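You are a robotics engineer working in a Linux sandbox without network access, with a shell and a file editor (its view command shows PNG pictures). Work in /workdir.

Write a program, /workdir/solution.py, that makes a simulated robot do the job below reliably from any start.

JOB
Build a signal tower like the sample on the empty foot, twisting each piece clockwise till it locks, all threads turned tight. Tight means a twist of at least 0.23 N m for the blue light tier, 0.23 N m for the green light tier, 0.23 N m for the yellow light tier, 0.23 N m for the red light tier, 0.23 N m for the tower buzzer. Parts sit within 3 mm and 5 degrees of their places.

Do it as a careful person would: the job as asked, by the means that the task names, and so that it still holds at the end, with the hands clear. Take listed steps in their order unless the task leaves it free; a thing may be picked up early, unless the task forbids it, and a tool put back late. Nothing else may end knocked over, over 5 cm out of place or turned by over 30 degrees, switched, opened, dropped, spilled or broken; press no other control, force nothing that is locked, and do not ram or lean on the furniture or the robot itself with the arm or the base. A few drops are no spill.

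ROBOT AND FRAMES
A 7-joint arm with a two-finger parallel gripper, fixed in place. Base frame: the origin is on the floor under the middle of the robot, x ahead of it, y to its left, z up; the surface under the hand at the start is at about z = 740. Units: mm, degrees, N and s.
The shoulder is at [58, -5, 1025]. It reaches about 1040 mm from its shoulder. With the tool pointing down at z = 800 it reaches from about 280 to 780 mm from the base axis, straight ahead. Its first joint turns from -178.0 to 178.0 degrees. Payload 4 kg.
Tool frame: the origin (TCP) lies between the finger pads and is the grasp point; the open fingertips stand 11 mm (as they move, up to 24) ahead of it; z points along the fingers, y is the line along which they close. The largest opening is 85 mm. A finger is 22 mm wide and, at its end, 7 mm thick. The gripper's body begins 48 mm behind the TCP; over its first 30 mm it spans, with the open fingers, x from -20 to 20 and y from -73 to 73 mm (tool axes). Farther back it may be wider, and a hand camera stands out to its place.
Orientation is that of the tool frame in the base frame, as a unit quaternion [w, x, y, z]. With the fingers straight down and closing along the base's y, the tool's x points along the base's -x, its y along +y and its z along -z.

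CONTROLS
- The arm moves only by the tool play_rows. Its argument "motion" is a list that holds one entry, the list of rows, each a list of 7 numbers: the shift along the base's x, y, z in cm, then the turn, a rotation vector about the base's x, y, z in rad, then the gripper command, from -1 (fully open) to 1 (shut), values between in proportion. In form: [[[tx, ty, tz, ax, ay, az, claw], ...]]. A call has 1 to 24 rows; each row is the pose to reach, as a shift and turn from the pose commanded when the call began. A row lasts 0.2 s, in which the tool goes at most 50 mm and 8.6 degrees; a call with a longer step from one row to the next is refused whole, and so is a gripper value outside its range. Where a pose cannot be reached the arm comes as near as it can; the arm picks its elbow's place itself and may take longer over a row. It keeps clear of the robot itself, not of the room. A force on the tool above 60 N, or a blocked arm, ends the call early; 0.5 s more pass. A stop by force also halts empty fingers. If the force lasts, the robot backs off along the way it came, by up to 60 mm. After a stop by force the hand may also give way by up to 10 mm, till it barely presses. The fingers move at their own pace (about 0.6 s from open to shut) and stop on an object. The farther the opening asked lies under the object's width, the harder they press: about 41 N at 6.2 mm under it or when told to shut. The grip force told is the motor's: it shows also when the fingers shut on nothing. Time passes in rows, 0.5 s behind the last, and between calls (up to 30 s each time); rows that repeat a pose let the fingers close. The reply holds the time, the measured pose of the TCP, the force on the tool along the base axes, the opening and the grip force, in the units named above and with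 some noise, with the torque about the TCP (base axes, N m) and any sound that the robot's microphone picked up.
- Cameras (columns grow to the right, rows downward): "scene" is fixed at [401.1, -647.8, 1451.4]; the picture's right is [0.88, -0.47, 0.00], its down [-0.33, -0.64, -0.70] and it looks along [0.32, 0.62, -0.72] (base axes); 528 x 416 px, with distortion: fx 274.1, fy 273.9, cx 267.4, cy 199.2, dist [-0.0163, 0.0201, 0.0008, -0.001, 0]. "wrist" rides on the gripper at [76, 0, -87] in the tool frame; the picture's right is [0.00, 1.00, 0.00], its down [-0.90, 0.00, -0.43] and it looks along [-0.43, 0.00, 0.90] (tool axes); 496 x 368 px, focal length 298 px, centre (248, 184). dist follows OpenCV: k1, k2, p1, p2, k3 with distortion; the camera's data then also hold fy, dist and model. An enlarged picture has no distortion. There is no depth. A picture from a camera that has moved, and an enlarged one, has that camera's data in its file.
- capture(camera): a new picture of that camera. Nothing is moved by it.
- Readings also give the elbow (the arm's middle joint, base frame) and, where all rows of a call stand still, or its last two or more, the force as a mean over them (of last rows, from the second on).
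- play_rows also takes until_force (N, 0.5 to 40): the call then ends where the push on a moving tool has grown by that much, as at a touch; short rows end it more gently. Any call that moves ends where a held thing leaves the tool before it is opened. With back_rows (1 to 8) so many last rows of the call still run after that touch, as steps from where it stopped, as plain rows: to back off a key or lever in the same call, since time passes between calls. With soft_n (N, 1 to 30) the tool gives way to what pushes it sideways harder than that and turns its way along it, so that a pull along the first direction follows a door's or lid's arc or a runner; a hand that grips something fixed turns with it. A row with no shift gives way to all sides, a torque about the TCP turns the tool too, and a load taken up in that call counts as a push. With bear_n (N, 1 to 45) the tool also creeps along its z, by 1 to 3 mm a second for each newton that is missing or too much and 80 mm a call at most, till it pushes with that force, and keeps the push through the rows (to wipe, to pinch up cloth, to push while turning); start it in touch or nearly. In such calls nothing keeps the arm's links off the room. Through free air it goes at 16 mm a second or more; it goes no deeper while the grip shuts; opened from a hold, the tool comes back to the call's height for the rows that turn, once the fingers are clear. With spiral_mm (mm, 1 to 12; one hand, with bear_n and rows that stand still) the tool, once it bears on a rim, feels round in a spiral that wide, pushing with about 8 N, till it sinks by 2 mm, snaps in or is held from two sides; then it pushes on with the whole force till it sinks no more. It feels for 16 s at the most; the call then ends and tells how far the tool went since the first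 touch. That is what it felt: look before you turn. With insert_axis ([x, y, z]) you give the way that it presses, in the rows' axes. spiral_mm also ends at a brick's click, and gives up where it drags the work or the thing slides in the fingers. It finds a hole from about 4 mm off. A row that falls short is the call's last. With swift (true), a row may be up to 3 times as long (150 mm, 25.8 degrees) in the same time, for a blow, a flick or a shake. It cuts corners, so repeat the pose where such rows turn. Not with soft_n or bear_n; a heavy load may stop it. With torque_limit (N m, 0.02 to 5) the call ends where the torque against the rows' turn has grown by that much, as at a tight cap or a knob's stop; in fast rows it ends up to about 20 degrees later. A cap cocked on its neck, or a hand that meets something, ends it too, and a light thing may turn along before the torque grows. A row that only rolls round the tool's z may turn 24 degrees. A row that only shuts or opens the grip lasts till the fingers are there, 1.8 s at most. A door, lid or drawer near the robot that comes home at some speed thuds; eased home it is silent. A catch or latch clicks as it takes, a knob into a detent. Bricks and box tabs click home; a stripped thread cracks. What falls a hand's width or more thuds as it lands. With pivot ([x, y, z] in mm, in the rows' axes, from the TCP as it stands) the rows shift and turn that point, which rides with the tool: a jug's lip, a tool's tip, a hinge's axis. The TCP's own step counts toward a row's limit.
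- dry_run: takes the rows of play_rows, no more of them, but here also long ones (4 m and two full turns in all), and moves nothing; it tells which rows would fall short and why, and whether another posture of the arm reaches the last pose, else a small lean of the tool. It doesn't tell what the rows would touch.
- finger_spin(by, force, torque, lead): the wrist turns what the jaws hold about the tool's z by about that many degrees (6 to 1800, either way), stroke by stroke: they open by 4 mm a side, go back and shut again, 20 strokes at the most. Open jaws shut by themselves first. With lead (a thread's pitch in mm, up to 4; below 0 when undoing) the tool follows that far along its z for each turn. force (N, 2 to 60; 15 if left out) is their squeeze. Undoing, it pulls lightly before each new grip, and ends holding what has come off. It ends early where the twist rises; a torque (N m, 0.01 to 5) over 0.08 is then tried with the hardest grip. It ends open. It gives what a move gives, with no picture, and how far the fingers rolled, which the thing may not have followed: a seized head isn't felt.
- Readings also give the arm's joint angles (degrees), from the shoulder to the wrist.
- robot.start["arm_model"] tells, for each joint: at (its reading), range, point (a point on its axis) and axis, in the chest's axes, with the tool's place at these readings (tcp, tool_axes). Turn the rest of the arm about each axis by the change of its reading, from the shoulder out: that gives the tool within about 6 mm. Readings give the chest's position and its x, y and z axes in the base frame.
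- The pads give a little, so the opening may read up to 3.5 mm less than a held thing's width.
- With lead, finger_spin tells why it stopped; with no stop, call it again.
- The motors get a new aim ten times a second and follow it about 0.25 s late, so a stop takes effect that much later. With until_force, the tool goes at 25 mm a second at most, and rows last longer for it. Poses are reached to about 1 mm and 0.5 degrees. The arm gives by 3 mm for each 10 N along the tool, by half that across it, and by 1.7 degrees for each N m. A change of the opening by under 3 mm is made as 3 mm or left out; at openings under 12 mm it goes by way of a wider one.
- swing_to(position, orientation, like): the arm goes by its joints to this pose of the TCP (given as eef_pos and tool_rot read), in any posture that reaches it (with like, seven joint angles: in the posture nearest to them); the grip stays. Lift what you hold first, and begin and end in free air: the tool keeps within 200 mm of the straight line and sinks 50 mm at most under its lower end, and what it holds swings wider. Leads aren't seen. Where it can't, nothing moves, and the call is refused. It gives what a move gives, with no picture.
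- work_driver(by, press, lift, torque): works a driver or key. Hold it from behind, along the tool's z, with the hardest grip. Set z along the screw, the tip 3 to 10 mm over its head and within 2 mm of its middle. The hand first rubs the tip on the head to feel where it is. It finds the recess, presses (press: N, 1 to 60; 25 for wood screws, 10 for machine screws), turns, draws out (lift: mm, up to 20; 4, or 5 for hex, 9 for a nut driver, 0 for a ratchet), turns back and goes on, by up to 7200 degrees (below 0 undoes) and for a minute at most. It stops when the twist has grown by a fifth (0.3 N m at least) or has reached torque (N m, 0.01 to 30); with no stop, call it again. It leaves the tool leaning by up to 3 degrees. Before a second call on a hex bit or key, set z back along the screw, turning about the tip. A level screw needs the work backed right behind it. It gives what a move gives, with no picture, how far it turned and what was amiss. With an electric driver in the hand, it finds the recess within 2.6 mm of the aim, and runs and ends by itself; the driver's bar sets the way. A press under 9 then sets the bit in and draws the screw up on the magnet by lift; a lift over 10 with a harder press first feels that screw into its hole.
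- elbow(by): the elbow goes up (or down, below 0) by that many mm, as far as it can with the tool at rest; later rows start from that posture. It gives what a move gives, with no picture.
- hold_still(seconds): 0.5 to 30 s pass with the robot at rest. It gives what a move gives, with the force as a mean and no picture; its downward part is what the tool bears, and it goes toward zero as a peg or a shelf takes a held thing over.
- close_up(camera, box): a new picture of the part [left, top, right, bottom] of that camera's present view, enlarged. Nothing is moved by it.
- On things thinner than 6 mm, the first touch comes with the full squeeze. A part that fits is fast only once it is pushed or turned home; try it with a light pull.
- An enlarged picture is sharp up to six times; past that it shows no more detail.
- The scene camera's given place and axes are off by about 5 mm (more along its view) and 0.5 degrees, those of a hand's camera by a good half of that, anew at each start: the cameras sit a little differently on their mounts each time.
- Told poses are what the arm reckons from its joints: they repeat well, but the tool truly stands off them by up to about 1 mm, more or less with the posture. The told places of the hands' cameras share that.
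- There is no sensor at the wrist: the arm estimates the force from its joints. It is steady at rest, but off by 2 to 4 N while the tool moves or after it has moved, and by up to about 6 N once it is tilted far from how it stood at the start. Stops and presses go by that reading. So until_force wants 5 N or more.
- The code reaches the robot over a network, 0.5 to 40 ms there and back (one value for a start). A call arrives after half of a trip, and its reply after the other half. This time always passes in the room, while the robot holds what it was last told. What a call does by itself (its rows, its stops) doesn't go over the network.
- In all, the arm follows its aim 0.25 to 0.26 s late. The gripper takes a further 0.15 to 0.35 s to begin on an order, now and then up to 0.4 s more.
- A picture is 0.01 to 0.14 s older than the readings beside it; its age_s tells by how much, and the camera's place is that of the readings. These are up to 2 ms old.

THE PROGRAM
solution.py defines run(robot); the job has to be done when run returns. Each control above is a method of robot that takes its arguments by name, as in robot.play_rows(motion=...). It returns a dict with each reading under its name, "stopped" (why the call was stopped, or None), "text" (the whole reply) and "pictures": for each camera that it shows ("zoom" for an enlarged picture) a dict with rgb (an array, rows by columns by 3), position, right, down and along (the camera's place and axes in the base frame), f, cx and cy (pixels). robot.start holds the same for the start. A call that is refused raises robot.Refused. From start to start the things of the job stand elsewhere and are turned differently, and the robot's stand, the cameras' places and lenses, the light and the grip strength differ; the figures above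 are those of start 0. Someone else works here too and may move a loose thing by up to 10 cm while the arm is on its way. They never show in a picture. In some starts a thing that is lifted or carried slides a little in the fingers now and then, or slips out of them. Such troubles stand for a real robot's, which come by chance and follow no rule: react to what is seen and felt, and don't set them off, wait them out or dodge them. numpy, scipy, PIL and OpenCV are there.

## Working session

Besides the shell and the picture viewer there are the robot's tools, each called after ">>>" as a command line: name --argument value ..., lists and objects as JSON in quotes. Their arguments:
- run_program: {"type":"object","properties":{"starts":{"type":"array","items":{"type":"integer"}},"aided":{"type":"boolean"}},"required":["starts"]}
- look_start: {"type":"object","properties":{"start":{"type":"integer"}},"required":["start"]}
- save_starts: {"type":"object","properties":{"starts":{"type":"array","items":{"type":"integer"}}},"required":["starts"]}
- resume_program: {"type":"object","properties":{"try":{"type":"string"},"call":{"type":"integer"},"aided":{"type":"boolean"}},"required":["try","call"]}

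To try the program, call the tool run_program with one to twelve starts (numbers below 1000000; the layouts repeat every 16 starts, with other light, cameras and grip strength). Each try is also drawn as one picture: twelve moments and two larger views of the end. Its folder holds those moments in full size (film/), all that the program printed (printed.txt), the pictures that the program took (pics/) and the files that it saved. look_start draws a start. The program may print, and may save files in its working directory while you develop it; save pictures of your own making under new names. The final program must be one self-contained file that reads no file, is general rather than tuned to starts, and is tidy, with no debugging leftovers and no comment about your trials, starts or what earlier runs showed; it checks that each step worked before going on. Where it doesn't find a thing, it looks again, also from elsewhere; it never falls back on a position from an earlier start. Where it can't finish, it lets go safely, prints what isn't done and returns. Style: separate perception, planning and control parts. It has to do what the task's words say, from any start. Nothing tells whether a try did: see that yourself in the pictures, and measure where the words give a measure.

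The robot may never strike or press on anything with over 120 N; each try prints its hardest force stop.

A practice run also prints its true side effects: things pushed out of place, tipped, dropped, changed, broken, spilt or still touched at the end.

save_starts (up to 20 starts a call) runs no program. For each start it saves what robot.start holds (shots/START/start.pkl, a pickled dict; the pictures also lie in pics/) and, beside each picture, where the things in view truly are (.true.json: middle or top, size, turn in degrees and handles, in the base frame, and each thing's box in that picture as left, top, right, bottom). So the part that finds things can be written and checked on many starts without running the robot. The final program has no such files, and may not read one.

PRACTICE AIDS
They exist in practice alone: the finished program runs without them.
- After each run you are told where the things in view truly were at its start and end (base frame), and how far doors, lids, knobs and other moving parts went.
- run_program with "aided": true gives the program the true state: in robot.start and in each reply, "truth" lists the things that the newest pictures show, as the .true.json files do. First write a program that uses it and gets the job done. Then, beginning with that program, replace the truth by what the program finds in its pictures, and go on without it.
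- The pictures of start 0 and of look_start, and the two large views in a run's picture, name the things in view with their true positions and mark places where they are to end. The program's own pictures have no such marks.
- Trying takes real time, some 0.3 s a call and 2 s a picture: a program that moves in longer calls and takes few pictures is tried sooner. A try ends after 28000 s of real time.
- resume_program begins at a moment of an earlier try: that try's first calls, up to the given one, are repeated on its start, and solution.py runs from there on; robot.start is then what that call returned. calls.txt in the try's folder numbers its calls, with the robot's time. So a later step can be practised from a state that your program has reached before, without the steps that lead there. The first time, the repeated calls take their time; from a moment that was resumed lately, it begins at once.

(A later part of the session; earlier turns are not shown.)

```bash
cd /workdir && sed -n 330,830p solution.py
```

```text
def find_lumps(view, tool, table_z, reach=520.0, step=2.0):
    """Places on the table where a whole wrist picture shows something of a piece's size."""
    mask = piece_mask(view) & ~finger_mask(view, tool)
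    grid = plane_grid(view.on_plane(view.middle, UP * (table_z + RADIUS), UP), UP, reach, step)
    flat = (view.sample(grid, mask.astype(np.float32)) > 0.5).astype(np.uint8)
    flat = cv2.morphologyEx(flat, cv2.MORPH_CLOSE, cv2.getStructuringElement(cv2.MORPH_ELLIPSE, (5, 5)))
    _, gaps, stats, _ = cv2.connectedComponentsWithStats(1 - flat, connectivity=4)
    flat[stats[gaps, cv2.CC_STAT_AREA] * step ** 2 < np.pi * RADIUS ** 2] = 1
    depth = cv2.GaussianBlur(cv2.distanceTransform(flat, cv2.DIST_L2, 5) * step, (0, 0), 1.5)
    return [grid[index] for index in peaks(depth, 14.0, int(50 / step)) if depth[index] < 42.0]


def side_points(view, base, heights):
    """Points on the side of an upright piece that face the camera, as one row."""
    points = base + RADIUS * OUTWARD + heights[:, None, None] * UP
    toward = view.pose.pos - points
    facing = np.sum(toward * OUTWARD, axis=-1) > 0.1 * np.linalg.norm(toward, axis=-1)
    return points[facing & view.shows(points, 1.0)][None]


def name_by_look(view, top):
    """What carries a contact mark: a colour, OTHER for any other tier, the foot, or None if unclear.

    A tier is told by its side, the foot by its dark flange on a light plate.
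    """
    face = np.median(view.sample(plane_grid(top.centre, UP, 12.0, 2.0)))
    side = side_points(view, top.centre, np.linspace(-34.0, -18.0, 5))
    if side.shape[1] >= 40:
        shares = view.sample(side, colour_masks(view.rgb))[0].mean(axis=0)
        if shares.max() > 0.5:
            return COLOURS[shares.argmax()]
        if np.median(view.sample(side)) > 1.15 * face:
            return OTHER
    rings = top.centre + np.array([30.0 * OUTWARD - 38.0 * UP, 41.0 * OUTWARD - 42.0 * UP])
    flange, plate = view.sample(rings).mean(axis=2) / face
    return FOOT if view.shows(rings[0]).all() and np.percentile(flange, 70) < 1.0 and np.median(plate) > 1.5 else None


def find_upright(view, place, table_z):
    """The name and the mark of what stands upright near a place; None for what isn't known."""
    for name in (COLOURS[0], BUZZER):
        top, pattern = np.r_[place[:2], table_z + height_of(name)], pattern_of(name)
        mark = find_mark(view, top, UP, pattern, 26.0) or find_mark(view, top, UP, pattern, 26.0, True, (4.0,))
        if mark and abs(mark.centre[2] - top[2]) < 20.0:
            name = BUZZER if name == BUZZER else name_by_look(view, mark)
            return name, Mark(view.on_plane(view.project(mark.centre), UP * (table_z + height_of(name)), UP), UP)
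    return None, None


def find_tower(view, near, reach, table_z, step=4.0):
    """A full stack of coloured tiers on a foot: its place and its colours from the bottom up."""
    masks = colour_masks(view.rgb)
    grid = plane_grid(np.array([near[0], near[1], table_z + FOOT_HEIGHT - NECK]), UP, reach, step)
    toward = (view.pose.pos - grid) * [1.0, 1.0, 0.0]
    toward *= RADIUS / (np.linalg.norm(toward, axis=-1, keepdims=True) + 1e-6)
    faces = [grid + toward @ turn(UP, angle) for angle in (-40, 0, 40)]
    shares = [np.mean([view.sample(face + UP * (TIER_BODY * (tier + 0.5) + rise), masks)
                       for face in faces for rise in (-11, 0, 11)], axis=0) for tier in range(len(COLOURS))]
    best, found = 0.45, None
    for order in itertools.permutations(range(len(COLOURS))):
        score = np.min([share[..., colour] for share, colour in zip(shares, order)], axis=0)
        score = cv2.GaussianBlur(score, (0, 0), 3.0 / step)
        if score.max() > best:
            best = score.max()
            found = grid[np.unravel_index(score.argmax(), score.shape)], [COLOURS[colour] for colour in order]
    return found


# ---- Fallen pieces --------------------------------------------------------------------

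def sketch(view, name, mark, shrink):
    """A small picture of how a piece would look: 0 beside it, else DARK or TINTED."""
    image, mouth, floor = np.zeros((3, *(view.size[::-1] // shrink).astype(int)), np.uint8)
    rim = OUTWARD[::3, :2] @ plane_axes(mark.normal)
    underside = flipped(name, mark).centre
    eye = (view.pose.pos - underside) @ mark.normal

    def circle(height, radius):
        return view.project(underside + height * mark.normal + radius * rim) / shrink

    bands = BUZZER_BANDS if name == BUZZER else TIER_BANDS
    for low, high, radius, look in sorted(bands, key=lambda band: -abs(eye - (band[0] + band[1]) / 2)):
        paint(image, np.concatenate([circle(low, radius), circle(high, radius)]), look)
    if eye < 0.0 and name != BUZZER:
        paint(mouth, circle(0.0, HOLLOW_RADIUS), 1)
        paint(floor, circle(NECK, RADIUS), 1)
        image[mouth & floor > 0] = TINTED
    return image


def classify(view, name):
    """Each pixel as 0 for the table, TINTED for the named colour, or DARK; shadows keep the table's hue."""
    logs = np.log(cv2.GaussianBlur(view.rgb, (0, 0), 1.5) + 4.0)
    brightness, coolness = logs.mean(axis=2), logs[..., 2] - logs[..., 0]
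    table = brightness > np.percentile(brightness, 55)
    brightness, coolness = brightness - np.median(brightness[table]), coolness - np.median(coolness[table])
    looks = ((brightness < -1.1) | ((brightness < -0.3) & (coolness > 0.13))) * np.uint8(DARK)
    if name != BUZZER:
        looks[colour_masks(view.rgb, 0.15)[..., COLOURS.index(name)] > 0] = TINTED
    return looks


def fit_shape(view, hidden, name, place, table_z, shrink=3):
    """The mark of a piece that rests near a place in any attitude, by its shape alone; or None."""
    rows, columns = (view.size[::-1] // shrink).astype(int)
    small = np.s_[shrink // 2:rows * shrink:shrink, shrink // 2:columns * shrink:shrink]
    looks, seen = classify(view, name)[small], ~hidden[small]
    patch = (shrink * view.pixel_size(place)) ** 2
    if name != BUZZER and np.sum(seen & (looks == TINTED)) * patch < 300.0:
        return None

    def supposed(guess, standing):
        return resting(name, guess, standing * UP if standing else level(3.0 * guess[2]), table_z)

    def score(guess, standing):
        """The area on which the sketch is right, less that on which it covers table."""
        drawn = sketch(view, name, supposed(guess, standing), shrink)
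        covered = seen & (drawn > 0)
        return (np.sum(drawn[covered] == looks[covered]) - np.sum(looks[covered] == 0)) * patch

    fits = []
    for standing, heading in [(1, 0.0), (-1, 0.0)] + [(0, heading) for heading in range(0, 360, 45)]:
        first = np.r_[place[:2], heading / 3.0]
        fit = minimize(lambda guess: -score(guess, standing), first, method="Nelder-Mead",
                       options={"initial_simplex": first + 8.0 * np.eye(4, 3), "xatol": 0.5, "fatol": 5.0})
        fits.append((-fit.fun, supposed(fit.x, standing)))
    best, mark = max(fits, key=lambda fit: fit[0])
    drawn = sketch(view, name, mark, shrink)
    border = seen & (cv2.dilate(drawn, np.ones((11, 11), np.uint8)) > 0) & (drawn == 0)
    share = 0.55 if name == BUZZER else 0.42   # a tier's colour vouches for it, even when it rests askew
    filled = best > share * max(np.sum(seen & (drawn > 0)) * patch, 1400.0)
    whole = drawn[2:-2, 2:-2].sum() == drawn.sum()
    return mark if filled and whole and np.sum(looks[border] > 0) < border.sum() / 2 else None


def slant(view, mark):
    return angle_between(view.pose.pos - mark.centre, mark.normal)


def find_lying_rings(view, name, shape, table_z):
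    """The mark of a piece that lies about where a shape does, if its rings face the camera; else None."""
    middle = middle_of(name, shape)
    for side in sorted(range(-180, 180, 12), key=abs):
        guess = resting(name, middle, level(heading_of(shape.normal) + side), table_z)
        mark = slant(view, guess) < 75.0 and find_mark(view, *guess, pattern_of(name), 22.0, True)
        if mark and abs(mark.normal[2]) < 0.2 and abs(mark.centre[2] - guess.centre[2]) < 12.0:
            return Mark(view.on_plane(view.project(mark.centre), guess.centre, UP), level(heading_of(mark.normal)))
    return None


def find_fallen(view, tool, name, place, table_z, others, axis=None):
    """The mark of a piece in any attitude near a place, among the other pieces' marks; or None.

    Its rings tell best how it rests. Without them the shape gives its axis, and the top is the end that
    is out of view; or, if both are, the end known before.
    """
    hidden = finger_mask(view, tool)
    for other, mark in others.items():
        if 35.0 < flat_distance(middle_of(other, mark), place) < 100.0:
            hidden |= sketch(view, other, mark, 1) > 0
    shape = fit_shape(view, hidden, name, place, table_z)
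    tier_top = np.r_[place[:2], table_z + TIER_BODY + NECK]
    if shape is None or (name == BUZZER and find_mark(view, tier_top, UP, CONTACT, 26.0)):
        return None
    upright = resting(name, middle_of(name, shape), UP, table_z)
    mark = find_lying_rings(view, name, shape, table_z) or find_mark(view, *upright, pattern_of(name), 20.0, True)
    if mark:
        return mark
    near, far = sorted((shape, flipped(name, shape)), key=lambda end: slant(view, end))
    if slant(view, near) < 55.0:
        return far
    return flipped(name, shape) if axis is not None and shape.normal @ axis < -0.5 else shape


# ---- Taking pictures ------------------------------------------------------------------

class Eyes:
    """Takes pictures, and turns them into marks and named things."""

    def __init__(self, robot, tool):
        self.robot = robot
        self.mount = np.zeros(6)
        self.lens = View(robot.start["pictures"]["wrist"])
        self.on_tool = Pose(tool.to_local(self.lens.told.pos), tool.rot.T @ self.lens.told.rot)

    def scene(self):
        height, width = np.shape(self.robot.start["pictures"]["scene"]["rgb"])[:2]
        return View(self.robot.close_up(camera="scene", box=[0, 0, width, height])["pictures"]["zoom"])

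    def wide(self):
        return View(self.robot.capture(camera="wrist")["pictures"]["wrist"], self.mount)

    def close(self, tool, point, half):
        """An enlarged wrist picture of what lies within `half` of a point; None if that is out of view."""
        lens = self.lens
        lens.pose = mounted(Pose(tool.to_world(self.on_tool.pos), tool.rot @ self.on_tool.rot), self.mount)
        if not lens.shows(point, 8.0):
            return None
        extent = np.minimum(lens.size / lens.size[1] * half * lens.focal / lens.pose.to_local(point)[2], lens.size / 2)
        middle = np.clip(lens.project(point), extent, lens.size - extent)
        box = np.clip(np.r_[middle - extent, middle + extent], 0.0, np.tile(lens.size, 2))
        return View(self.robot.close_up(camera="wrist", box=box.tolist())["pictures"]["zoom"], self.mount)

    def mark(self, tool, name, expected, reach=12.0, rises=(0.0,)):
        """The named piece's mark near the expected one, or None."""
        view = self.close(tool, expected.centre, 22.0 + reach)
        return view and find_mark(view, *expected, pattern_of(name), reach, True, rises)

    def piece(self, tool, name, expected, table_z, others):
        """The mark of a piece that rests about as expected, upright or fallen; or None."""
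        if is_upright(expected):
            return self.mark(tool, name, expected, rises=(0.0, 5.0))
        middle = middle_of(name, expected)
        view = self.close(tool, middle, 55.0)
        return view and find_fallen(view, tool, name, middle, table_z, others, expected.normal)

    def identify(self, tool, lump, table_z, others, lost=None):
        """The name and the mark of the thing at a lump; None for what isn't known.

        Only the lost piece, if one is named, is also looked for in other attitudes than upright.
        """
        view = self.close(tool, lump, 55.0)
        if view is None:
            return None, None
        name, mark = find_upright(view, lump, table_z)
        fallen = lost and name in (None, OTHER) and find_fallen(view, tool, lost, lump, table_z, others)
        return (lost, fallen) if fallen else (name, mark)


# ======================================================================================
# Planning
# ======================================================================================

GRIP_HEIGHT = 29.0      # of the TCP over a piece's underside: the fingertips stay above that
STANDOFF = 70.0         # from where a grip is approached, along the fingers
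LAST_STRETCH = 44.0     # of that approach
STEEPEST_PLACING = 25.0  # with more tilt the hand camera can't tell how a held piece leans
TURNING_TILT = -30.0    # a fallen piece is taken with this tilt, and set down with a quarter turn more
TWIST_ROOM = 115.0      # of turn that the arm must have left when it sets a piece on
SLIDE_ROOM = 12.0       # is left under a carried piece, besides the usual gap, in case it slides
RETREAT = 40.0          # by which the open fingers are drawn back
CLEAR, FAR = 15.0, 50.0  # gaps: one that is enough, and one beyond which more doesn't count

Post = namedtuple("Post", "place radius top")   # an upright cylinder to keep clear of


def tool_pose(point, heading, tilt):
    """The fingers close level; the camera is on the heading's side, and they lean toward it by tilt."""
    rot = turn(UP, heading) @ turn([0, 1, 0], -tilt) @ np.diag([1.0, -1.0, -1.0])
    return Pose(np.asarray(point, float), rot)


def tool_heading(pose):
    return heading_of(pose.rot[:, 1]) + 90.0


def grip_point(name, mark):
    if is_lying(mark):
        return flipped(name, mark).centre + RADIUS * mark.normal + (GRIP_HEIGHT - RADIUS) * UP
    return middle_of(name, mark) + (GRIP_HEIGHT - height_of(name) / 2) * UP


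def box_points(*spans, spacing=12.0):
    axes = [np.linspace(low, high, int(np.ceil((high - low) / spacing)) + 1) for low, high in spans]
    points = np.stack(np.meshgrid(*axes), axis=-1).reshape(-1, 3)
    return points[np.any((points == points.min(axis=0)) | (points == points.max(axis=0)), axis=1)]


def tube_points(radius, start, end, spacing=15.0):
    rim = np.array([radius * level(heading) for heading in range(0, 360, 20)])
    heights = np.linspace(start, end, int(np.ceil(abs(end - start) / spacing)) + 1)
    return (rim + heights[:, None, None] * UP).reshape(-1, 3)


HAND = np.concatenate([
    box_points((-12, 12), (26, 50), (-20, 20)), box_points((-12, 12), (-50, -26), (-20, 20)),   # fingers
    box_points((-20, 20), (30, 73), (-88, -22)), box_points((-20, 20), (-73, -30), (-88, -22)),  # knuckles
    box_points((-20, 20), (-30, 30), (-88, -48)),                                               # palm
    box_points((-54, -30), (-16, 16), (-120, -83)),                                             # connector
    box_points((38, 100), (-16, 16), (-125, -82)), box_points((35, 82), (-48, 48), (-170, -136)),  # cameras
    tube_points(40, -95, -250), tube_points(48, -250, -350),                                    # wrist
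])


def outline(name, held):
    """Points on a held piece, in the tool's frame."""
    return held.centre + tube_points(RADIUS, -height_of(name), 0.0) @ turn_onto(UP, held.normal).T


def gaps(poses, body, posts):
    """For each post, the least distance of the body's points from it; below 0 where they overlap."""
    points = np.concatenate([pose.to_world(body) for pose in poses])
    least = []
    for place, radius, top in posts:
        near = points[points[:, 2] < top + FAR]
        out, above = np.hypot(near[:, 0] - place[0], near[:, 1] - place[1]) - radius, near[:, 2] - top
        least.append(np.where((out > 0) & (above > 0), np.hypot(out, above), np.maximum(out, above)).min(initial=FAR))
    return np.array(least)


def piece_post(name, mark):
    middle = middle_of(name, mark)
    if is_lying(mark):
        return Post(middle, np.hypot(RADIUS, height_of(name) / 2), middle[2] + RADIUS)
    return Post(middle, RADIUS, middle[2] + height_of(name) / 2)


def foot_posts(place, table_z):
    """A foot's plate, and its flange with the cable gland."""
    return [Post(place, 84.0, table_z + 8.0), Post(place, 58.0, table_z + 32.0)]


class Planner:
    """Chooses poses and routes that the arm reaches with its elbow up and its camera facing away."""

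    def __init__(self, start):
        model = start["arm_model"]
        chest = Pose(np.array(start["chest position"], float), np.array(start["chest axes"], float).T)
        joints = chest.to_world(np.array(model["point"], float))
        self.shoulder = np.array([joints[0, 0], joints[0, 1], joints[1, 2]])
        self.upper_arm, self.forearm = np.linalg.norm(joints[3] - joints[1]), np.linalg.norm(joints[5] - joints[3])
        self.hand_length = np.linalg.norm(chest.to_world(np.array(model["tcp"], float)) - joints[5])

    def bearing(self, point):
        return heading_of(point - self.shoulder)

    def at(self, bearing, distance, z):
        return np.r_[(self.shoulder + distance * level(bearing))[:2], z]

    def roll(self, pose):
        """How far the camera is turned from facing straight away from the robot."""
        return wrap(tool_heading(pose) - self.bearing(pose.backed(self.hand_length).pos))

    def reaches(self, pose, spare=12.0):
        """Whether the arm gets to a pose with so many mm and degrees to spare, its wrist not folded back."""
        line = pose.backed(self.hand_length).pos - self.shoulder
        stretch, span = np.linalg.norm(line), self.upper_arm + self.forearm
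        if not 0.36 * span + spare < stretch < span - spare or flat_distance(pose.pos, self.shoulder) < 250.0 + spare:
            return False
        droop = np.arccos((stretch ** 2 + self.forearm ** 2 - self.upper_arm ** 2) / (2 * stretch * self.forearm))
        forearm = tool_pose(line, heading_of(line), angle_between(line, -UP) - np.degrees(droop))
        wrist = forearm.rot.T @ pose.rot
        swivel, bend, spin = heading_of(-wrist[:, 2]), angle_between(wrist[:, 2], UP), heading_of(wrist[2])
        return (abs(self.roll(pose)) < 162.0 - spare
                and (bend < 8.0 or min(140.0 - abs(swivel), 125.0 - bend, 170.0 - abs(spin)) > spare))

    def within_reach(self, pose):
        """The pose, moved toward the robot or away from it as far as reaching it needs."""
        outward = level(self.bearing(pose.pos))
        options = (pose.shifted(shift * outward) for shift in sorted(range(-400, 150, 10), key=abs))
        return next((option for option in options if self.reaches(option, 15.0)), pose)

    def line(self, start, goal, step, angle_step):
        """Poses along a straight line, turning the way round that the wrist allows."""
        yaw = wrap(tool_heading(goal) - tool_heading(start))
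        yaw += 360.0 * round((self.roll(goal) - self.roll(start) - yaw) / 360.0)
        rest = Rotation.from_matrix(turn(UP, -yaw) @ goal.rot @ start.rot.T).as_rotvec()
        angle = abs(yaw) + np.degrees(np.linalg.norm(rest))
        count = max(1, int(np.ceil(max(np.linalg.norm(goal.pos - start.pos) / step, angle / angle_step))))
        return [Pose(start.pos + part * (goal.pos - start.pos),
                     turn(UP, part * yaw) @ Rotation.from_rotvec(part * rest).as_matrix() @ start.rot)
                for part in np.arange(1, count + 1) / count]

    def path(self, waypoints, step, angle_step):
        return [pose for start, goal in zip(waypoints, waypoints[1:])
                for pose in self.line(start, goal, step, angle_step)]

    def route(self, start, goal, posts, table_z, load=None):
        """Waypoints from start to goal that keep clear of the posts, or None.

        Between its ends the way stays above the loose pieces; a load is carried no higher than it must be.
        """
        def raised(pose, z):
            return self.within_reach(pose.shifted(UP * (z - pose.pos[2]))) if z > pose.pos[2] else pose

        body = HAND if load is None else np.concatenate([HAND, load])
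        hang = max(pose.pos[2] - pose.to_world(body)[:, 2].min() for pose in (start, goal))
        lowest = table_z + TIER_BODY + NECK + CLEAR + hang
        if load is not None:
            body = np.concatenate([body, load + SLIDE_ROOM * UP])
        halfway = self.line(start, goal, 20.0, 10.0)
        halfway = halfway[len(halfway) // 2]
        options = []
        for z in lowest + np.r_[0.0, SLIDE_ROOM, 50:251:50]:
            first, last = raised(start, z), raised(goal, z)
            bearing = (self.bearing(start.pos) + self.bearing(goal.pos)) / 2
            detour = Pose(self.at(bearing, 420.0, max(z, goal.pos[2])), halfway.rot)
            options += [[start, first, last, goal], [start, first, detour, last, goal]]
            if load is not None and z < min(lowest + 50.0, goal.pos[2]):
                for side, distance in itertools.product(range(-120, 121, 40), (90.0, 135.0)):
                    gate = goal.shifted(distance * level(heading_of(start.pos - goal.pos) + side))
                    options.append([start, first, Pose(np.r_[gate.pos[:2], z], gate.rot), gate, goal])

        def effort(waypoints):
            places = np.array([pose.pos for pose in waypoints])
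            lengths = np.linalg.norm(np.diff(places, axis=0), axis=1)
            heights = (places[1:, 2] + places[:-1, 2]) / 2 - table_z
            return lengths @ (np.ones_like(heights) if load is None else heights)

        at_ends = gaps([start, goal], body, posts)
        best, best_lack = None, CLEAR
        for waypoints in sorted(options, key=effort):
            poses = self.path(waypoints, 15.0, 8.0)
            if all(self.reaches(pose, 5.0) for pose in poses):
                lack = np.max(np.minimum(at_ends, CLEAR) - gaps(poses, body, posts), initial=0.0)
                if lack < 1.0:
                    return waypoints
                if lack < best_lack:
                    best, best_lack = waypoints, lack
        return best

    def grip_options(self, mark, bearing):
        """Costs, headings and tilts of the grips on a piece.

        A fallen piece is best taken so that it can be given a quarter turn; any other grip only fetches it.
        """
        around, tilts = bearing + np.arange(-135, 136, 15), range(0, 49, 6)
        if is_upright(mark):
            return [(8.0 * (tilt > STEEPEST_PLACING), heading, tilt) for tilt in tilts for heading in around]
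        turning, fetching = around, [(45.0, heading) for heading in around]
        if is_lying(mark):
            along = heading_of(mark.normal)
            turning, fetching = [along], [(45.0, along), (45.0, along + 180), (75.0, along + 90), (75.0, along - 90)]
            fetching += [(150.0, heading) for heading in around]
        return ([(0.0, heading, TURNING_TILT) for heading in turning]
                + [(cost, heading, tilt) for tilt in tilts for cost, heading in fetching])

    def grip(self, name, mark, posts, blocked=()):
        """The grip on a piece that is clearest of the posts with the least tilt, or None.

        The way in has to be free, but for the last stretch, which is felt. Blocked headings are shunned.
        """
        point = grip_point(name, mark)
        best, best_cost = None, np.inf
        for cost, heading, tilt in self.grip_options(mark, self.bearing(point)):
            cost += 0.3 * abs(tilt) + 0.02 * abs(wrap(heading - self.bearing(point)))
            cost += 60.0 * sum(abs(wrap(2.0 * (heading - other))) < 80.0 for other in blocked)
            pose = tool_pose(point, heading, tilt)
            way_in = [pose.backed(STANDOFF), pose.backed(LAST_STRETCH), pose.shifted(40.0 * UP)]
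            poses = [*way_in, pose.backed(LAST_STRETCH / 2), pose]
            if cost < best_cost and all(map(self.reaches, poses)) and np.all(gaps(way_in, HAND, posts) > 0.0):
                lack = CLEAR + 3.0 - gaps(poses, HAND, posts)
                cost += 2.0 * np.maximum(lack, 0.0).sum() + 8.0 * np.maximum(lack - CLEAR, 0.0).sum()
                if cost < best_cost:
                    best, best_cost = pose, cost
        return best

    def holding(self, held, top, heading):
        """The tool's pose that has a held piece upright, with the middle of its top at a point."""
        rot = turn_onto(held.normal, -UP)
        rot = tool_pose(top, 0.0, 0.0).rot @ rot
        rot = turn(UP, heading - tool_heading(Pose(top, rot))) @ rot
        return Pose(top - rot @ held.centre, rot)

    def placing_heading(self, held, top, posts):
        """The heading to set a held piece on with, so that the whole twist is in reach and clear."""
        posts = [post for post in posts if flat_distance(post.place, top) > RADIUS]
        for roll in (55, 35, 75, 15, 95, -5, 115):
            pose = self.holding(held, top, self.bearing(top) + roll)
            poses = [pose.turned(turn(UP, -angle), top) for angle in np.linspace(0.0, TWIST_ROOM, 7)]
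            poses += [pose.shifted(30.0 * UP), poses[-1].backed(RETREAT)]
            if all(self.reaches(option, 8.0) for option in poses) and np.all(gaps(poses, HAND, posts) > 10.0):
                return self.bearing(top) + roll
        return None

    def rests(self, name, held, tool, foot, table_z, posts):
        """Ways to set a held piece down before the foot: the tool's pose, and the piece's mark then.

        The piece comes as near to upright as the grip allows; roomy places come first, then near ones.
        """
        def cost(place):
            room = min(flat_distance(place, post.place) - post.radius for post in posts)
            return flat_distance(place, tool.pos) + 20.0 * max(0.0, 80.0 - room)

        def free(poses):
            return all(map(self.reaches, poses)) and np.all(gaps(poses, HAND, posts) > 8.0)

        places = sorted((self.at(self.bearing(foot) + side, distance, table_z) for side in range(-24, 25, 8)
                         for distance in (440.0, 490.0, 540.0, 590.0)), key=cost)
        normal = tool.rot @ held.normal
        sideways = level(heading_of(normal if normal[2] > -0.7 else -tool.rot[:, 2]))
        for axis, place in itertools.product((UP, sideways, -UP), places):
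            rot = turn_onto(normal, axis) @ tool.rot
            for roll in (0, 45, -45, 90, -90) if angle_between(rot[:, 2], -UP) < TURNING_TILT + 96.0 else ():
                yaw = turn(UP, self.bearing(place) + roll - tool_heading(Pose(place, rot)))
                mark = resting(name, place, yaw @ axis, table_z)
                pose = Pose(mark.centre - yaw @ rot @ held.centre, yaw @ rot)
                poses = [pose, pose.shifted(STANDOFF * UP), pose.backed(RETREAT)]
                if is_lying(mark):
                    turning = tool_pose(grip_point(name, mark), heading_of(mark.normal), TURNING_TILT)
                    poses += [turning, turning.backed(STANDOFF)]
                if pose.to_world(HAND)[:, 2].min() > table_z and free(poses):
                    yield pose, mark
                    break

    def lookout(self, point, roll, distance, least_tilt=0):
        """A pose with the fingers pointing at a point from a distance, as upright as can be reached."""
        heading = self.bearing(point) + roll
        poses = [tool_pose(point, heading, tilt).backed(distance) for tilt in range(least_tilt, 46, 3)]
        return next((pose for pose in poses if self.reaches(pose, 15.0)), self.within_reach(poses[-1]))
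```

```bash
cd /workdir && sed -n 830,1360p solution.py
```

```text
    def closer_look(self, place, table_z):
        """A pose above the towers' height that shows a place, and the side of what stands there."""
        return self.lookout(np.r_[place[:2], table_z], 0.0, 300.0)

    def overview(self, bearing, table_z, near=False):
        """A high pose that shows the far or the near part of the table at a bearing."""
        distance, height, tilt = (440.0, 360.0, 20.0) if near else (540.0, 390.0, 45.0)
        return tool_pose(self.at(bearing, distance, table_z + height), bearing, tilt)

    def sweep(self, bearing, views, table_z):
        """Overviews beside a bearing; each view is an angle to the side, and whether it is a near one."""
        return [self.overview(bearing + side, table_z, near) for side, near in views if abs(bearing + side) < 135.0]


# ======================================================================================
# Control
# ======================================================================================

WIDEST = 85.0
OPEN = 74.0             # round a piece
TOUCH_FORCE = 8.0       # N
STOP_RISE = 0.33        # N m: a sudden rise like this shows a thread's end stop
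STOP_TORQUE = 0.7       # N m: and so does this much in all
SLIP_TORQUE = 0.3       # N m: this much for longer than a thread takes to tighten shows that the pads slip


class Mishap(Exception):
    """A step didn't work out."""


class Arm:
    """Moves the tool through poses. `pose` is where it is measured, `aim` where it is told to be."""

    def __init__(self, robot, planner):
        self.robot, self.planner = robot, planner
        self.claw = -1.0
        self.ranges = np.array(robot.start["arm_model"]["range"], float)
        self._read(robot.start)
        self.aim = self.pose

    def _read(self, reply):
        w, x, y, z = reply["tool_rot"]
        self.pose = Pose(np.array(reply["eef_pos"], float), Rotation.from_quat([x, y, z, w]).as_matrix())
        self.opening = reply["opening"]
        self.joints = np.array(reply["joint angles"], float)
        self.torque = reply["moment"][2]
        return reply["stopped"]

    def _play(self, poses, **options):
        """Plays the poses; returns why that ended early, or None."""
        for first in range(0, len(poses), 24):
            chunk = poses[first:first + 24]
            rows = [np.r_[(pose.pos - self.aim.pos) / 10.0, Rotation.from_matrix(pose.rot @ self.aim.rot.T).as_rotvec(),
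                          self.claw].tolist() for pose in chunk]
            stopped = self._read(self.robot.play_rows(motion=[rows], **options))
            self.aim = self.pose if stopped else chunk[-1]
            if stopped:
                return stopped
        return None

    def holds(self):
        return self.claw > 0.0 and self.opening > 20.0

    def cramped(self):
        """Whether a joint is at its end, or the wrist has turned over."""
        room = np.minimum(self.joints - self.ranges[:, 0], self.ranges[:, 1] - self.joints)
        return room.min() < 4.0 or self.joints[5] < 0.0 or not self.planner.reaches(self.pose, 5.0)

    def follow(self, waypoints):
        """Through free air; slower with a piece in the hand. If it falls short, it backs off the way it came."""
        self.aim = start = self.pose
        poses = self.planner.path([start, *waypoints], 20.0 if self.holds() else 40.0, 7.0)
        stopped = self._play(poses + poses[-1:])
        if stopped:
            raise Mishap(stopped)
        if np.linalg.norm(self.pose.pos - poses[-1].pos) > 6.0:
            self._play([start, *poses][-2:-5:-1])
            raise Mishap("the arm fell short")

    def feel(self, goal):
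        """Goes slowly toward a pose; tells whether it touched something on the way."""
        self.aim = start = self.pose
        stopped = self._play(self.planner.line(start, goal, 4.0, 2.0), until_force=TOUCH_FORCE)
        if stopped:
            way = unit(goal.pos - start.pos)
            self.aim = start.shifted(way * ((self.pose.pos - start.pos) @ way))
        return bool(stopped)

    def fingers(self, opening):
        self.claw = 1.0 - 2.0 * opening / WIDEST
        self._play([self.aim] * 4)

    def swing(self, goal, keep_posture=False):
        """By the joints; unless the posture is kept, into the one with the elbow up and the wrist mid-range."""
        x, y, z, w = Rotation.from_matrix(goal.rot).as_quat().tolist()
        like = self.joints.tolist() if keep_posture else [self.planner.bearing(goal.pos), 10, 0, 100, 0, 30, 0]
        stopped = self._read(self.robot.swing_to(position=goal.pos.tolist(), orientation=[w, x, y, z], like=like))
        self.aim = self.pose
        if stopped:
            raise Mishap(stopped)

    def steady_torque(self):
        """The torque about the vertical, as a mean at rest; above 0 it resists a clockwise turn."""
        readings = []
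        for _ in range(3):
            self._read(self.robot.hold_still(seconds=0.5))
            readings.append(self.torque)
        return float(np.mean(readings))

    def twist(self, pivot, sink, sweep):
        """Turns the held piece clockwise, aimed lower by sink so as to bear on it, until it meets its stop.

        The sweep goes in one move, the rest in small steps with the torque read at rest after each.
        It never turns back, which would loosen the thread. Returns the angle turned.
        """
        start, idle, torques = self.pose, self.torque, []

        def pose_at(angle):
            return start.turned(turn(UP, -angle), pivot).shifted(-sink * UP)

        stopped = self._play([pose_at(0.0)] * 2 + [pose_at(angle) for angle in np.arange(0.0, sweep, 5.0)])
        for angle in np.arange(sweep, TWIST_ROOM, 0.75):
            if stopped or self._play([pose_at(angle)] * 2):
                break
            torques.append(self.torque - idle)
            slipping = len(torques) >= 28 and np.percentile(torques[-28:], 20) > SLIP_TORQUE
            if slipping or torques[-1] > STOP_TORQUE or torques[-1] - np.median(torques[-9:]) > STOP_RISE:
                break
        return angle


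# ======================================================================================
# The job
# ======================================================================================

ROUNDS = 24             # for each piece; standing a fallen one up takes several
PATIENCE = 8            # tries in a row that may end the same way
TIGHT = 0.23            # N m, as asked
SLIDES = (0.0, -4.0, 4.0, -8.0, -12.0, -17.0, -22.0)   # how far a piece may have slid in the fingers


class Job:
    """Keeps the map of the table and works through the sample's pieces."""

    def __init__(self, robot):
        self.troubles = (Mishap, robot.Refused)
        self.planner = Planner(robot.start)
        self.arm = Arm(robot, self.planner)
        self.eyes = Eyes(robot, self.arm.pose)
        self.table_z = TABLE_Z
        self.loose = {}         # name: mark, for the pieces that are neither built in nor in the hand
        self.strays = []        # places of things without a name
        self.sample = None      # the sample's place
        self.order = []         # the pieces that it is made of, from the bottom up
        self.built = []
        self.neck = None        # the middle of the top of the tower so far; at first, of the foot
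        self.in_hand = None     # the name of the piece in the hand
        self.held = None        # its mark, in the tool's frame
        self.blocked = []       # headings from which the hand didn't get to the piece that it is after

    # ---- Getting about ----

    def towers(self):
        """The new tower and the sample, as far as they are known; the sample's place is known less well."""
        towers = []
        if self.neck is not None:
            towers.append(Post(self.neck, RADIUS + 2.0, self.neck[2]))
        if self.sample is not None:
            top = self.table_z + FOOT_HEIGHT + len(COLOURS) * TIER_BODY + BUZZER_HEIGHT
            towers.append(Post(self.sample, RADIUS + 12.0, top))
        return towers

    def posts(self, but=None):
        posts = [piece_post(name, mark) for name, mark in self.loose.items() if name != but]
        posts += [Post(place, 30.0, self.table_z + TIER_BODY + NECK) for place in self.strays]
        for tower in self.towers():
            posts += [tower, *foot_posts(tower.place, self.table_z)]
        return posts

    def travel(self, goal):
        load = outline(self.in_hand, self.held) if self.arm.holds() else None
        waypoints = self.planner.route(self.arm.pose, goal, self.posts(), self.table_z, load)
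        if waypoints is None:
            raise Mishap("there is no clear way")
        self.arm.follow(waypoints[1:])

    def unwind(self):
        """Lifts the hand high and brings the arm back into its usual posture, as far as that goes."""
        tool = self.arm.pose
        high = self.planner.overview(self.planner.bearing(tool.pos), self.table_z, near=True)
        with contextlib.suppress(*self.troubles):
            for rise in np.arange(100.0, high.pos[2] - tool.pos[2] + 20.0, 100.0):
                self.arm.swing(self.planner.within_reach(tool.shifted(rise * UP)), keep_posture=True)
            self.arm.swing(high)

    # ---- Looking ----

    def map_view(self, pose, lost):
        """Enters what the wrist camera shows from a pose into the map; returns the places of unnamed tiers."""
        self.travel(pose)
        view, unnamed = self.eyes.wide(), []
        if self.sample is None:
            found = find_tower(view, self.arm.pose.pos, 600.0, self.table_z)
            if found:
                self.sample, self.order = found[0], found[1] + [BUZZER]
        columns = [view.on_plane(view.project(np.r_[tower.place[:2], z]), UP * (self.table_z + RADIUS), UP)
                   for tower in self.towers() for z in np.arange(self.table_z, tower.top, 15.0)]
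        for lump in find_lumps(view, self.arm.pose, self.table_z):
            places = [middle_of(name, mark) for name, mark in self.loose.items()]
            nearest = min((flat_distance(lump, place) for place in places + columns), default=np.inf)
            if nearest < 16.0 or not 250.0 < flat_distance(lump, self.planner.shoulder) < 950.0:
                continue
            wanted = lost if lost not in self.loose and nearest > 35.0 else None
            name, mark = self.eyes.identify(self.arm.pose, lump, self.table_z, self.loose, wanted)
            if name in self.built or (name == FOOT and self.neck is not None):
                continue
            place = middle_of(name, mark) if mark else lump
            self.strays = [other for other in self.strays if flat_distance(other, place) > 45.0]
            if name == FOOT:
                self.neck = mark.centre
            elif name is not None:
                self.loose[name] = mark
            elif nearest > 45.0:
                self.strays.append(place)
                if mark:
                    unnamed.append(place)
        return unnamed

    def scan(self, poses, done, lost=None):
        """Maps the table from one pose after another until done() holds; unnamed tiers get a closer look."""
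        for pose in poses:
            if done():
                break
            for place in self.map_view(pose, lost):
                if not done():
                    self.map_view(self.planner.closer_look(place, self.table_z), lost)
        return done()

    def survey(self):
        """Finds the foot, the sample and the loose pieces."""
        hint = find_tower(self.eyes.scene(), self.planner.shoulder, 1100.0, self.table_z, step=6.0)
        bearing = self.planner.bearing(hint[0] if hint else self.arm.pose.pos)
        self.arm.swing(self.planner.overview(bearing, self.table_z))
        views = [(side, near) for near in (0, 1) for side in (0, 14, -14, -35, -60, -85, -48, 7, 35, 60, 85)]
        if not self.scan(self.planner.sweep(bearing, views, self.table_z), lambda: self.neck is not None):
            raise Mishap("the empty foot isn't in sight")
        views = [(20, 0), (-20, 0), (-20, 1), (20, 1), (45, 1), (45, 0), (0, 0), (-45, 0), (-45, 1)]
        poses = self.planner.sweep(self.planner.bearing(self.neck), views, self.table_z)
        self.scan(poses, lambda: self.order and set(self.order) <= set(self.loose))
        if not self.order:
            raise Mishap("the sample can't be read")

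    def calibrate(self):
        """Sees the foot from several sides, which gives its place and the camera's place on the hand."""
        views = [(0, 220, 0), (-90, 80, 36), (-90, 70, 0), (0, 70, 0), (90, 70, 0), (90, 80, 36)]
        spares = [(60, 100, 24), (0, 140, 0), (-60, 100, 24), (-45, 70, 0), (45, 70, 0)]
        sightings = []
        for roll, distance, tilt in views + spares:
            if len(sightings) == len(views):
                break
            self.travel(self.planner.lookout(self.neck, roll, distance, tilt))
            view = self.eyes.close(self.arm.pose, self.neck, 40.0)
            mark = view and find_mark(view, self.neck, UP, CONTACT, 20.0, rises=(0.0, 6.0, -6.0))
            if mark:
                sightings.append((view.told, view.pose.to_local(mark.centre)))
        if len(sightings) < len(views) - 1:
            raise Mishap("the foot can't be measured")
        self.eyes.mount, self.neck = solve_mount(sightings)
        self.table_z = self.neck[2] - FOOT_HEIGHT
        self.loose = {name: resting(name, mark.centre, UP, self.table_z) for name, mark in self.loose.items()}

    def seat(self, name):
        """Where the middle of a piece's top is once it is locked on the tower."""
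        return self.neck + UP * (height_of(name) - NECK)

    def look_at_seat(self, name):
        """The mark of a piece that is on the tower's neck, or None."""
        seat = self.seat(name)
        self.travel(self.planner.lookout(seat, 20.0, 60.0))
        mark = self.eyes.mark(self.arm.pose, name, Mark(seat, UP), rises=(0.0, 4.0, 8.0))
        return mark if mark and np.linalg.norm(mark.centre - seat) < 18.0 else None

    def search(self, name, last):
        """Looks for a piece that isn't where it was last: round that place first, then all over."""
        mark = flat_distance(last, self.neck) < 60.0 and self.look_at_seat(name)
        if mark:
            self.loose[name] = mark
            return
        views = [(0, 0), (22, 0), (22, 1), (-22, 1), (-22, 0), (-48, 0), (-48, 1), (0, 1), (48, 1), (48, 0)]
        poses = self.planner.sweep(self.planner.bearing(last), views, self.table_z)
        if not self.scan([self.planner.closer_look(last, self.table_z), *poses], lambda: name in self.loose, name):
            raise Mishap("it isn't in sight")

    def held_mark(self):
        return Mark(self.arm.pose.to_world(self.held.centre), self.arm.pose.rot @ self.held.normal)

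    def look_at_held(self):
        """Measures how the piece sits in the hand; returns its mark in the base frame."""
        tool = self.arm.pose
        mark = self.arm.holds() and self.eyes.mark(tool, self.in_hand, self.held_mark(), 16.0, SLIDES)
        if not mark:
            raise Mishap("it isn't seen in the hand")
        self.held = Mark(tool.to_local(mark.centre), mark.normal @ tool.rot)
        return mark

    # ---- Taking and putting down ----

    def placing_heading(self, name, held):
        heading = self.planner.placing_heading(held, self.seat(name), self.posts(name))
        if heading is None:
            raise Mishap("the twist is out of reach")
        return heading

    def plan_grip(self, name):
        mark = self.loose[name]
        if flat_distance(mark.centre, self.neck) < RADIUS:
            point = grip_point(name, mark)
            return tool_pose(point, self.placing_heading(name, Mark(UP * (point - mark.centre), -UP)), 0.0)
        grip = self.planner.grip(name, mark, self.posts(name), self.blocked)
        if grip is None:
            del self.loose[name]
            raise Mishap("it is out of reach")
        return grip

    def corrected(self, name, grip, repeats):
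        """The grip, put right by a new look at the piece; None if it needs planning anew.

        A place that was found repeatedly holds good where the piece can't be made out from here, or rests askew.
        """
        before = self.loose.pop(name)
        mark = self.eyes.piece(self.arm.pose, name, before, self.table_z, self.loose) or (before if repeats else None)
        if mark is None or np.linalg.norm(middle_of(name, mark) - middle_of(name, before)) > 20.0:
            self.search(name, before.centre)
            return None
        self.loose[name] = mark
        shift = middle_of(name, mark) - middle_of(name, before)
        most_turn = 30.0 if repeats or is_upright(mark) else 8.0
        if np.linalg.norm(shift) > 12.0 or angle_between(mark.normal, before.normal) > most_turn:
            if repeats > 1:
                self.loose[name] = before
                return grip
            return None
        if not is_upright(mark):
            self.loose[name] = Mark(before.centre + shift, before.normal)   # as the closing fingers will set it
        return grip.shifted(shift)

    def approach(self, name, grip, repeats):
        """Brings the open fingers round a piece, looking twice on the way; tells whether they are there."""
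        try:
            self.travel(grip.backed(STANDOFF))
        except Mishap:
            self.blocked.append(tool_heading(grip))
            raise
        grip = self.corrected(name, grip, repeats)
        if grip:
            self.arm.follow([grip.backed(LAST_STRETCH)])
            grip = self.corrected(name, grip, repeats)
        if grip and self.arm.feel(grip):
            nearly = np.linalg.norm(self.arm.pose.pos - grip.pos) < 6.0
            self.arm.follow([self.arm.pose.backed(5.0 if nearly else LAST_STRETCH)])
            self.blocked.append(tool_heading(grip))
            return nearly
        return grip is not None

    def pick(self, name):
        """Closes the fingers on a piece, wherever it is; returns its mark."""
        places = []
        for _ in range(PATIENCE):
            if name not in self.loose:
                self.search(name, self.arm.pose.pos)
            places.append(middle_of(name, self.loose[name]))
            repeats = sum(np.linalg.norm(places[-1] - place) < 6.0 for place in places[:-1])
            grip = self.plan_grip(name)
            if not self.approach(name, grip, repeats):
                continue
            self.blocked.clear()
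            self.arm.fingers(0.0)
            mark = self.loose.pop(name)
            self.in_hand, self.held = name, Mark(self.arm.pose.to_local(mark.centre), mark.normal @ self.arm.pose.rot)
            if not self.arm.holds():
                raise Mishap("the fingers missed it")
            return self.look_at_held() if is_upright(mark) else mark
        raise Mishap("it can't be gripped")

    def release(self):
        """Opens the fingers and draws them back."""
        self.arm.fingers(OPEN)
        self.in_hand = self.held = None
        self.arm.follow([self.arm.pose.backed(RETREAT)])

    def put_down(self):
        """Sets the held piece on a free place of the table, as near to upright as the grip allows.

        An early touch means that the place is taken; one as early elsewhere, that the piece hangs low.
        """
        allowed = 22.0
        rests = self.planner.rests(self.in_hand, self.held, self.arm.pose, self.neck, self.table_z, self.posts())
        for pose, mark in itertools.islice(rests, 4):
            self.travel(pose.shifted(60.0 * UP))
            self.arm.feel(pose.shifted(-6.0 * UP))
            early = self.arm.pose.pos[2] - pose.pos[2]
            if early < allowed:
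                self.loose[self.in_hand] = mark
                self.release()
                return
            allowed = early + 6.0
        raise Mishap("there is no place to put it down")

    def free_hand(self):
        """Ends any grip without dropping what the hand still holds, and leaves the arm free to move."""
        if self.in_hand:
            self.arm.fingers(0.0)
            if not self.arm.holds() or self.sits_on_neck(self.in_hand, self.held_mark(), most_tilt=7.5):
                self.release()
        if self.arm.cramped():
            self.unwind()
        if self.in_hand:
            self.put_down()

    # ---- Building ----

    def sits_on_neck(self, name, mark, most_tilt=3.0):
        """Whether a piece is over the neck and level, somewhere between the thread's start and its end."""
        seat = self.seat(name)
        return (flat_distance(mark.centre, seat) < 4.5 and angle_between(mark.normal, UP) < most_tilt
                and -3.0 < mark.centre[2] - seat[2] < THREAD_DROP + 1.5)

    def set_on(self, name):
        """Carries the held piece to the tower and lowers it until the thread takes; returns its mark."""
        top = self.seat(name) + THREAD_DROP * UP
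        heading = self.placing_heading(name, self.held)
        self.travel(self.planner.holding(self.held, top + 30.0 * UP, heading))
        for offset in ((0, 0), (0, 0), (2, 0), (-2, 0), (0, 2), (0, -2)):
            above = top + np.r_[offset, 10.0]
            self.look_at_held()
            for _ in range(3):
                self.arm.follow([self.planner.holding(self.held, above, heading)])
                mark = self.look_at_held()
                if flat_distance(mark.centre, above) < 0.7 and angle_between(mark.normal, UP) < 1.0:
                    break
            self.arm.feel(self.arm.pose.shifted(UP * (top[2] - 5.0 - mark.centre[2])))
            mark = self.look_at_held()
            if self.sits_on_neck(name, mark):
                return mark
            self.arm.follow([self.arm.pose.shifted(10.0 * UP)])
        raise Mishap("it doesn't go onto the neck")

    def tighten(self, name, mark, sweep):
        """Twists the held piece home and lets go; returns the torque that it bore at the end."""
        sink = 1.2 + np.clip(mark.centre[2] - self.seat(name)[2], 0.0, THREAD_DROP)
        angle = self.arm.twist(mark.centre, sink, sweep)
        loaded = self.arm.steady_torque()
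        if not self.sits_on_neck(name, self.look_at_held(), most_tilt=7.5):
            back = [self.arm.pose.turned(turn(UP, part), mark.centre) for part in (angle / 2, angle)]
            self.arm.follow([*back, back[-1].shifted(15.0 * UP)])
            raise Mishap("the thread doesn't take")
        self.loose[name] = Mark(self.seat(name), UP)
        self.arm.fingers(OPEN)
        torque = loaded - self.arm.steady_torque()
        self.release()
        return torque

    def try_to_fit(self, name):
        """One go at getting a piece onto the tower and tight, from wherever it is; tells whether it is."""
        self.free_hand()
        mark = self.pick(name)
        if self.sits_on_neck(name, mark):
            tight = self.tighten(name, mark, 1.5) > 1.3 * TIGHT
        elif is_upright(mark) and angle_between(self.held.normal, -UP) < STEEPEST_PLACING + 8.0:
            tight = self.tighten(name, self.set_on(name), THREAD_TURN - 5.0) > 2.0 * TIGHT
        else:
            self.put_down()
            return False
        mark = self.look_at_seat(name)
        if not (tight and mark and self.sits_on_neck(name, mark) and mark.centre[2] < self.seat(name)[2] + 1.5):
            return False
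        del self.loose[name]
        self.built.append(name)
        self.neck = mark.centre
        return True

    def fit(self, name):
        """Goes on until a piece is built in, or until there is no headway."""
        problems = []
        while len(problems) < ROUNDS and (not problems or problems[-PATIENCE:].count(problems[-1]) < PATIENCE):
            try:
                if self.try_to_fit(name):
                    return
                problems.append("it isn't locked")
            except self.troubles as trouble:
                problems.append(str(trouble))
                print(f"Setback with the {name} piece: {trouble}.")
        raise Mishap(f"{name}: {problems[-1]}")

    def build(self):
        self.arm.fingers(OPEN)
        self.survey()
        self.calibrate()
        for name in self.order:
            self.fit(name)

    def withdraw(self):
        """Leaves the hand empty and clear of the work; a piece that finds no place is set down right below."""
        with contextlib.suppress(*self.troubles):
            self.free_hand()
        try:
            if self.in_hand:
                self.arm.feel(self.arm.pose.shifted(UP * (self.table_z + RADIUS - self.arm.pose.pos[2])))
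                self.release()
            self.travel(self.planner.overview(self.planner.bearing(self.arm.pose.pos), self.table_z, near=True))
        except self.troubles as trouble:
            print(f"The hand could not be drawn clear: {trouble}.")


def run(robot):
    job = Job(robot)
    try:
        job.build()
        print("The tower is built and tight:", ", ".join(job.built))
    except job.troubles as trouble:
        missing = [name for name in job.order if name not in job.built] or ["the whole tower"]
        print(f"Stopped ({trouble}). Not done: {', '.join(missing)}.")
    finally:
        job.withdraw()
```

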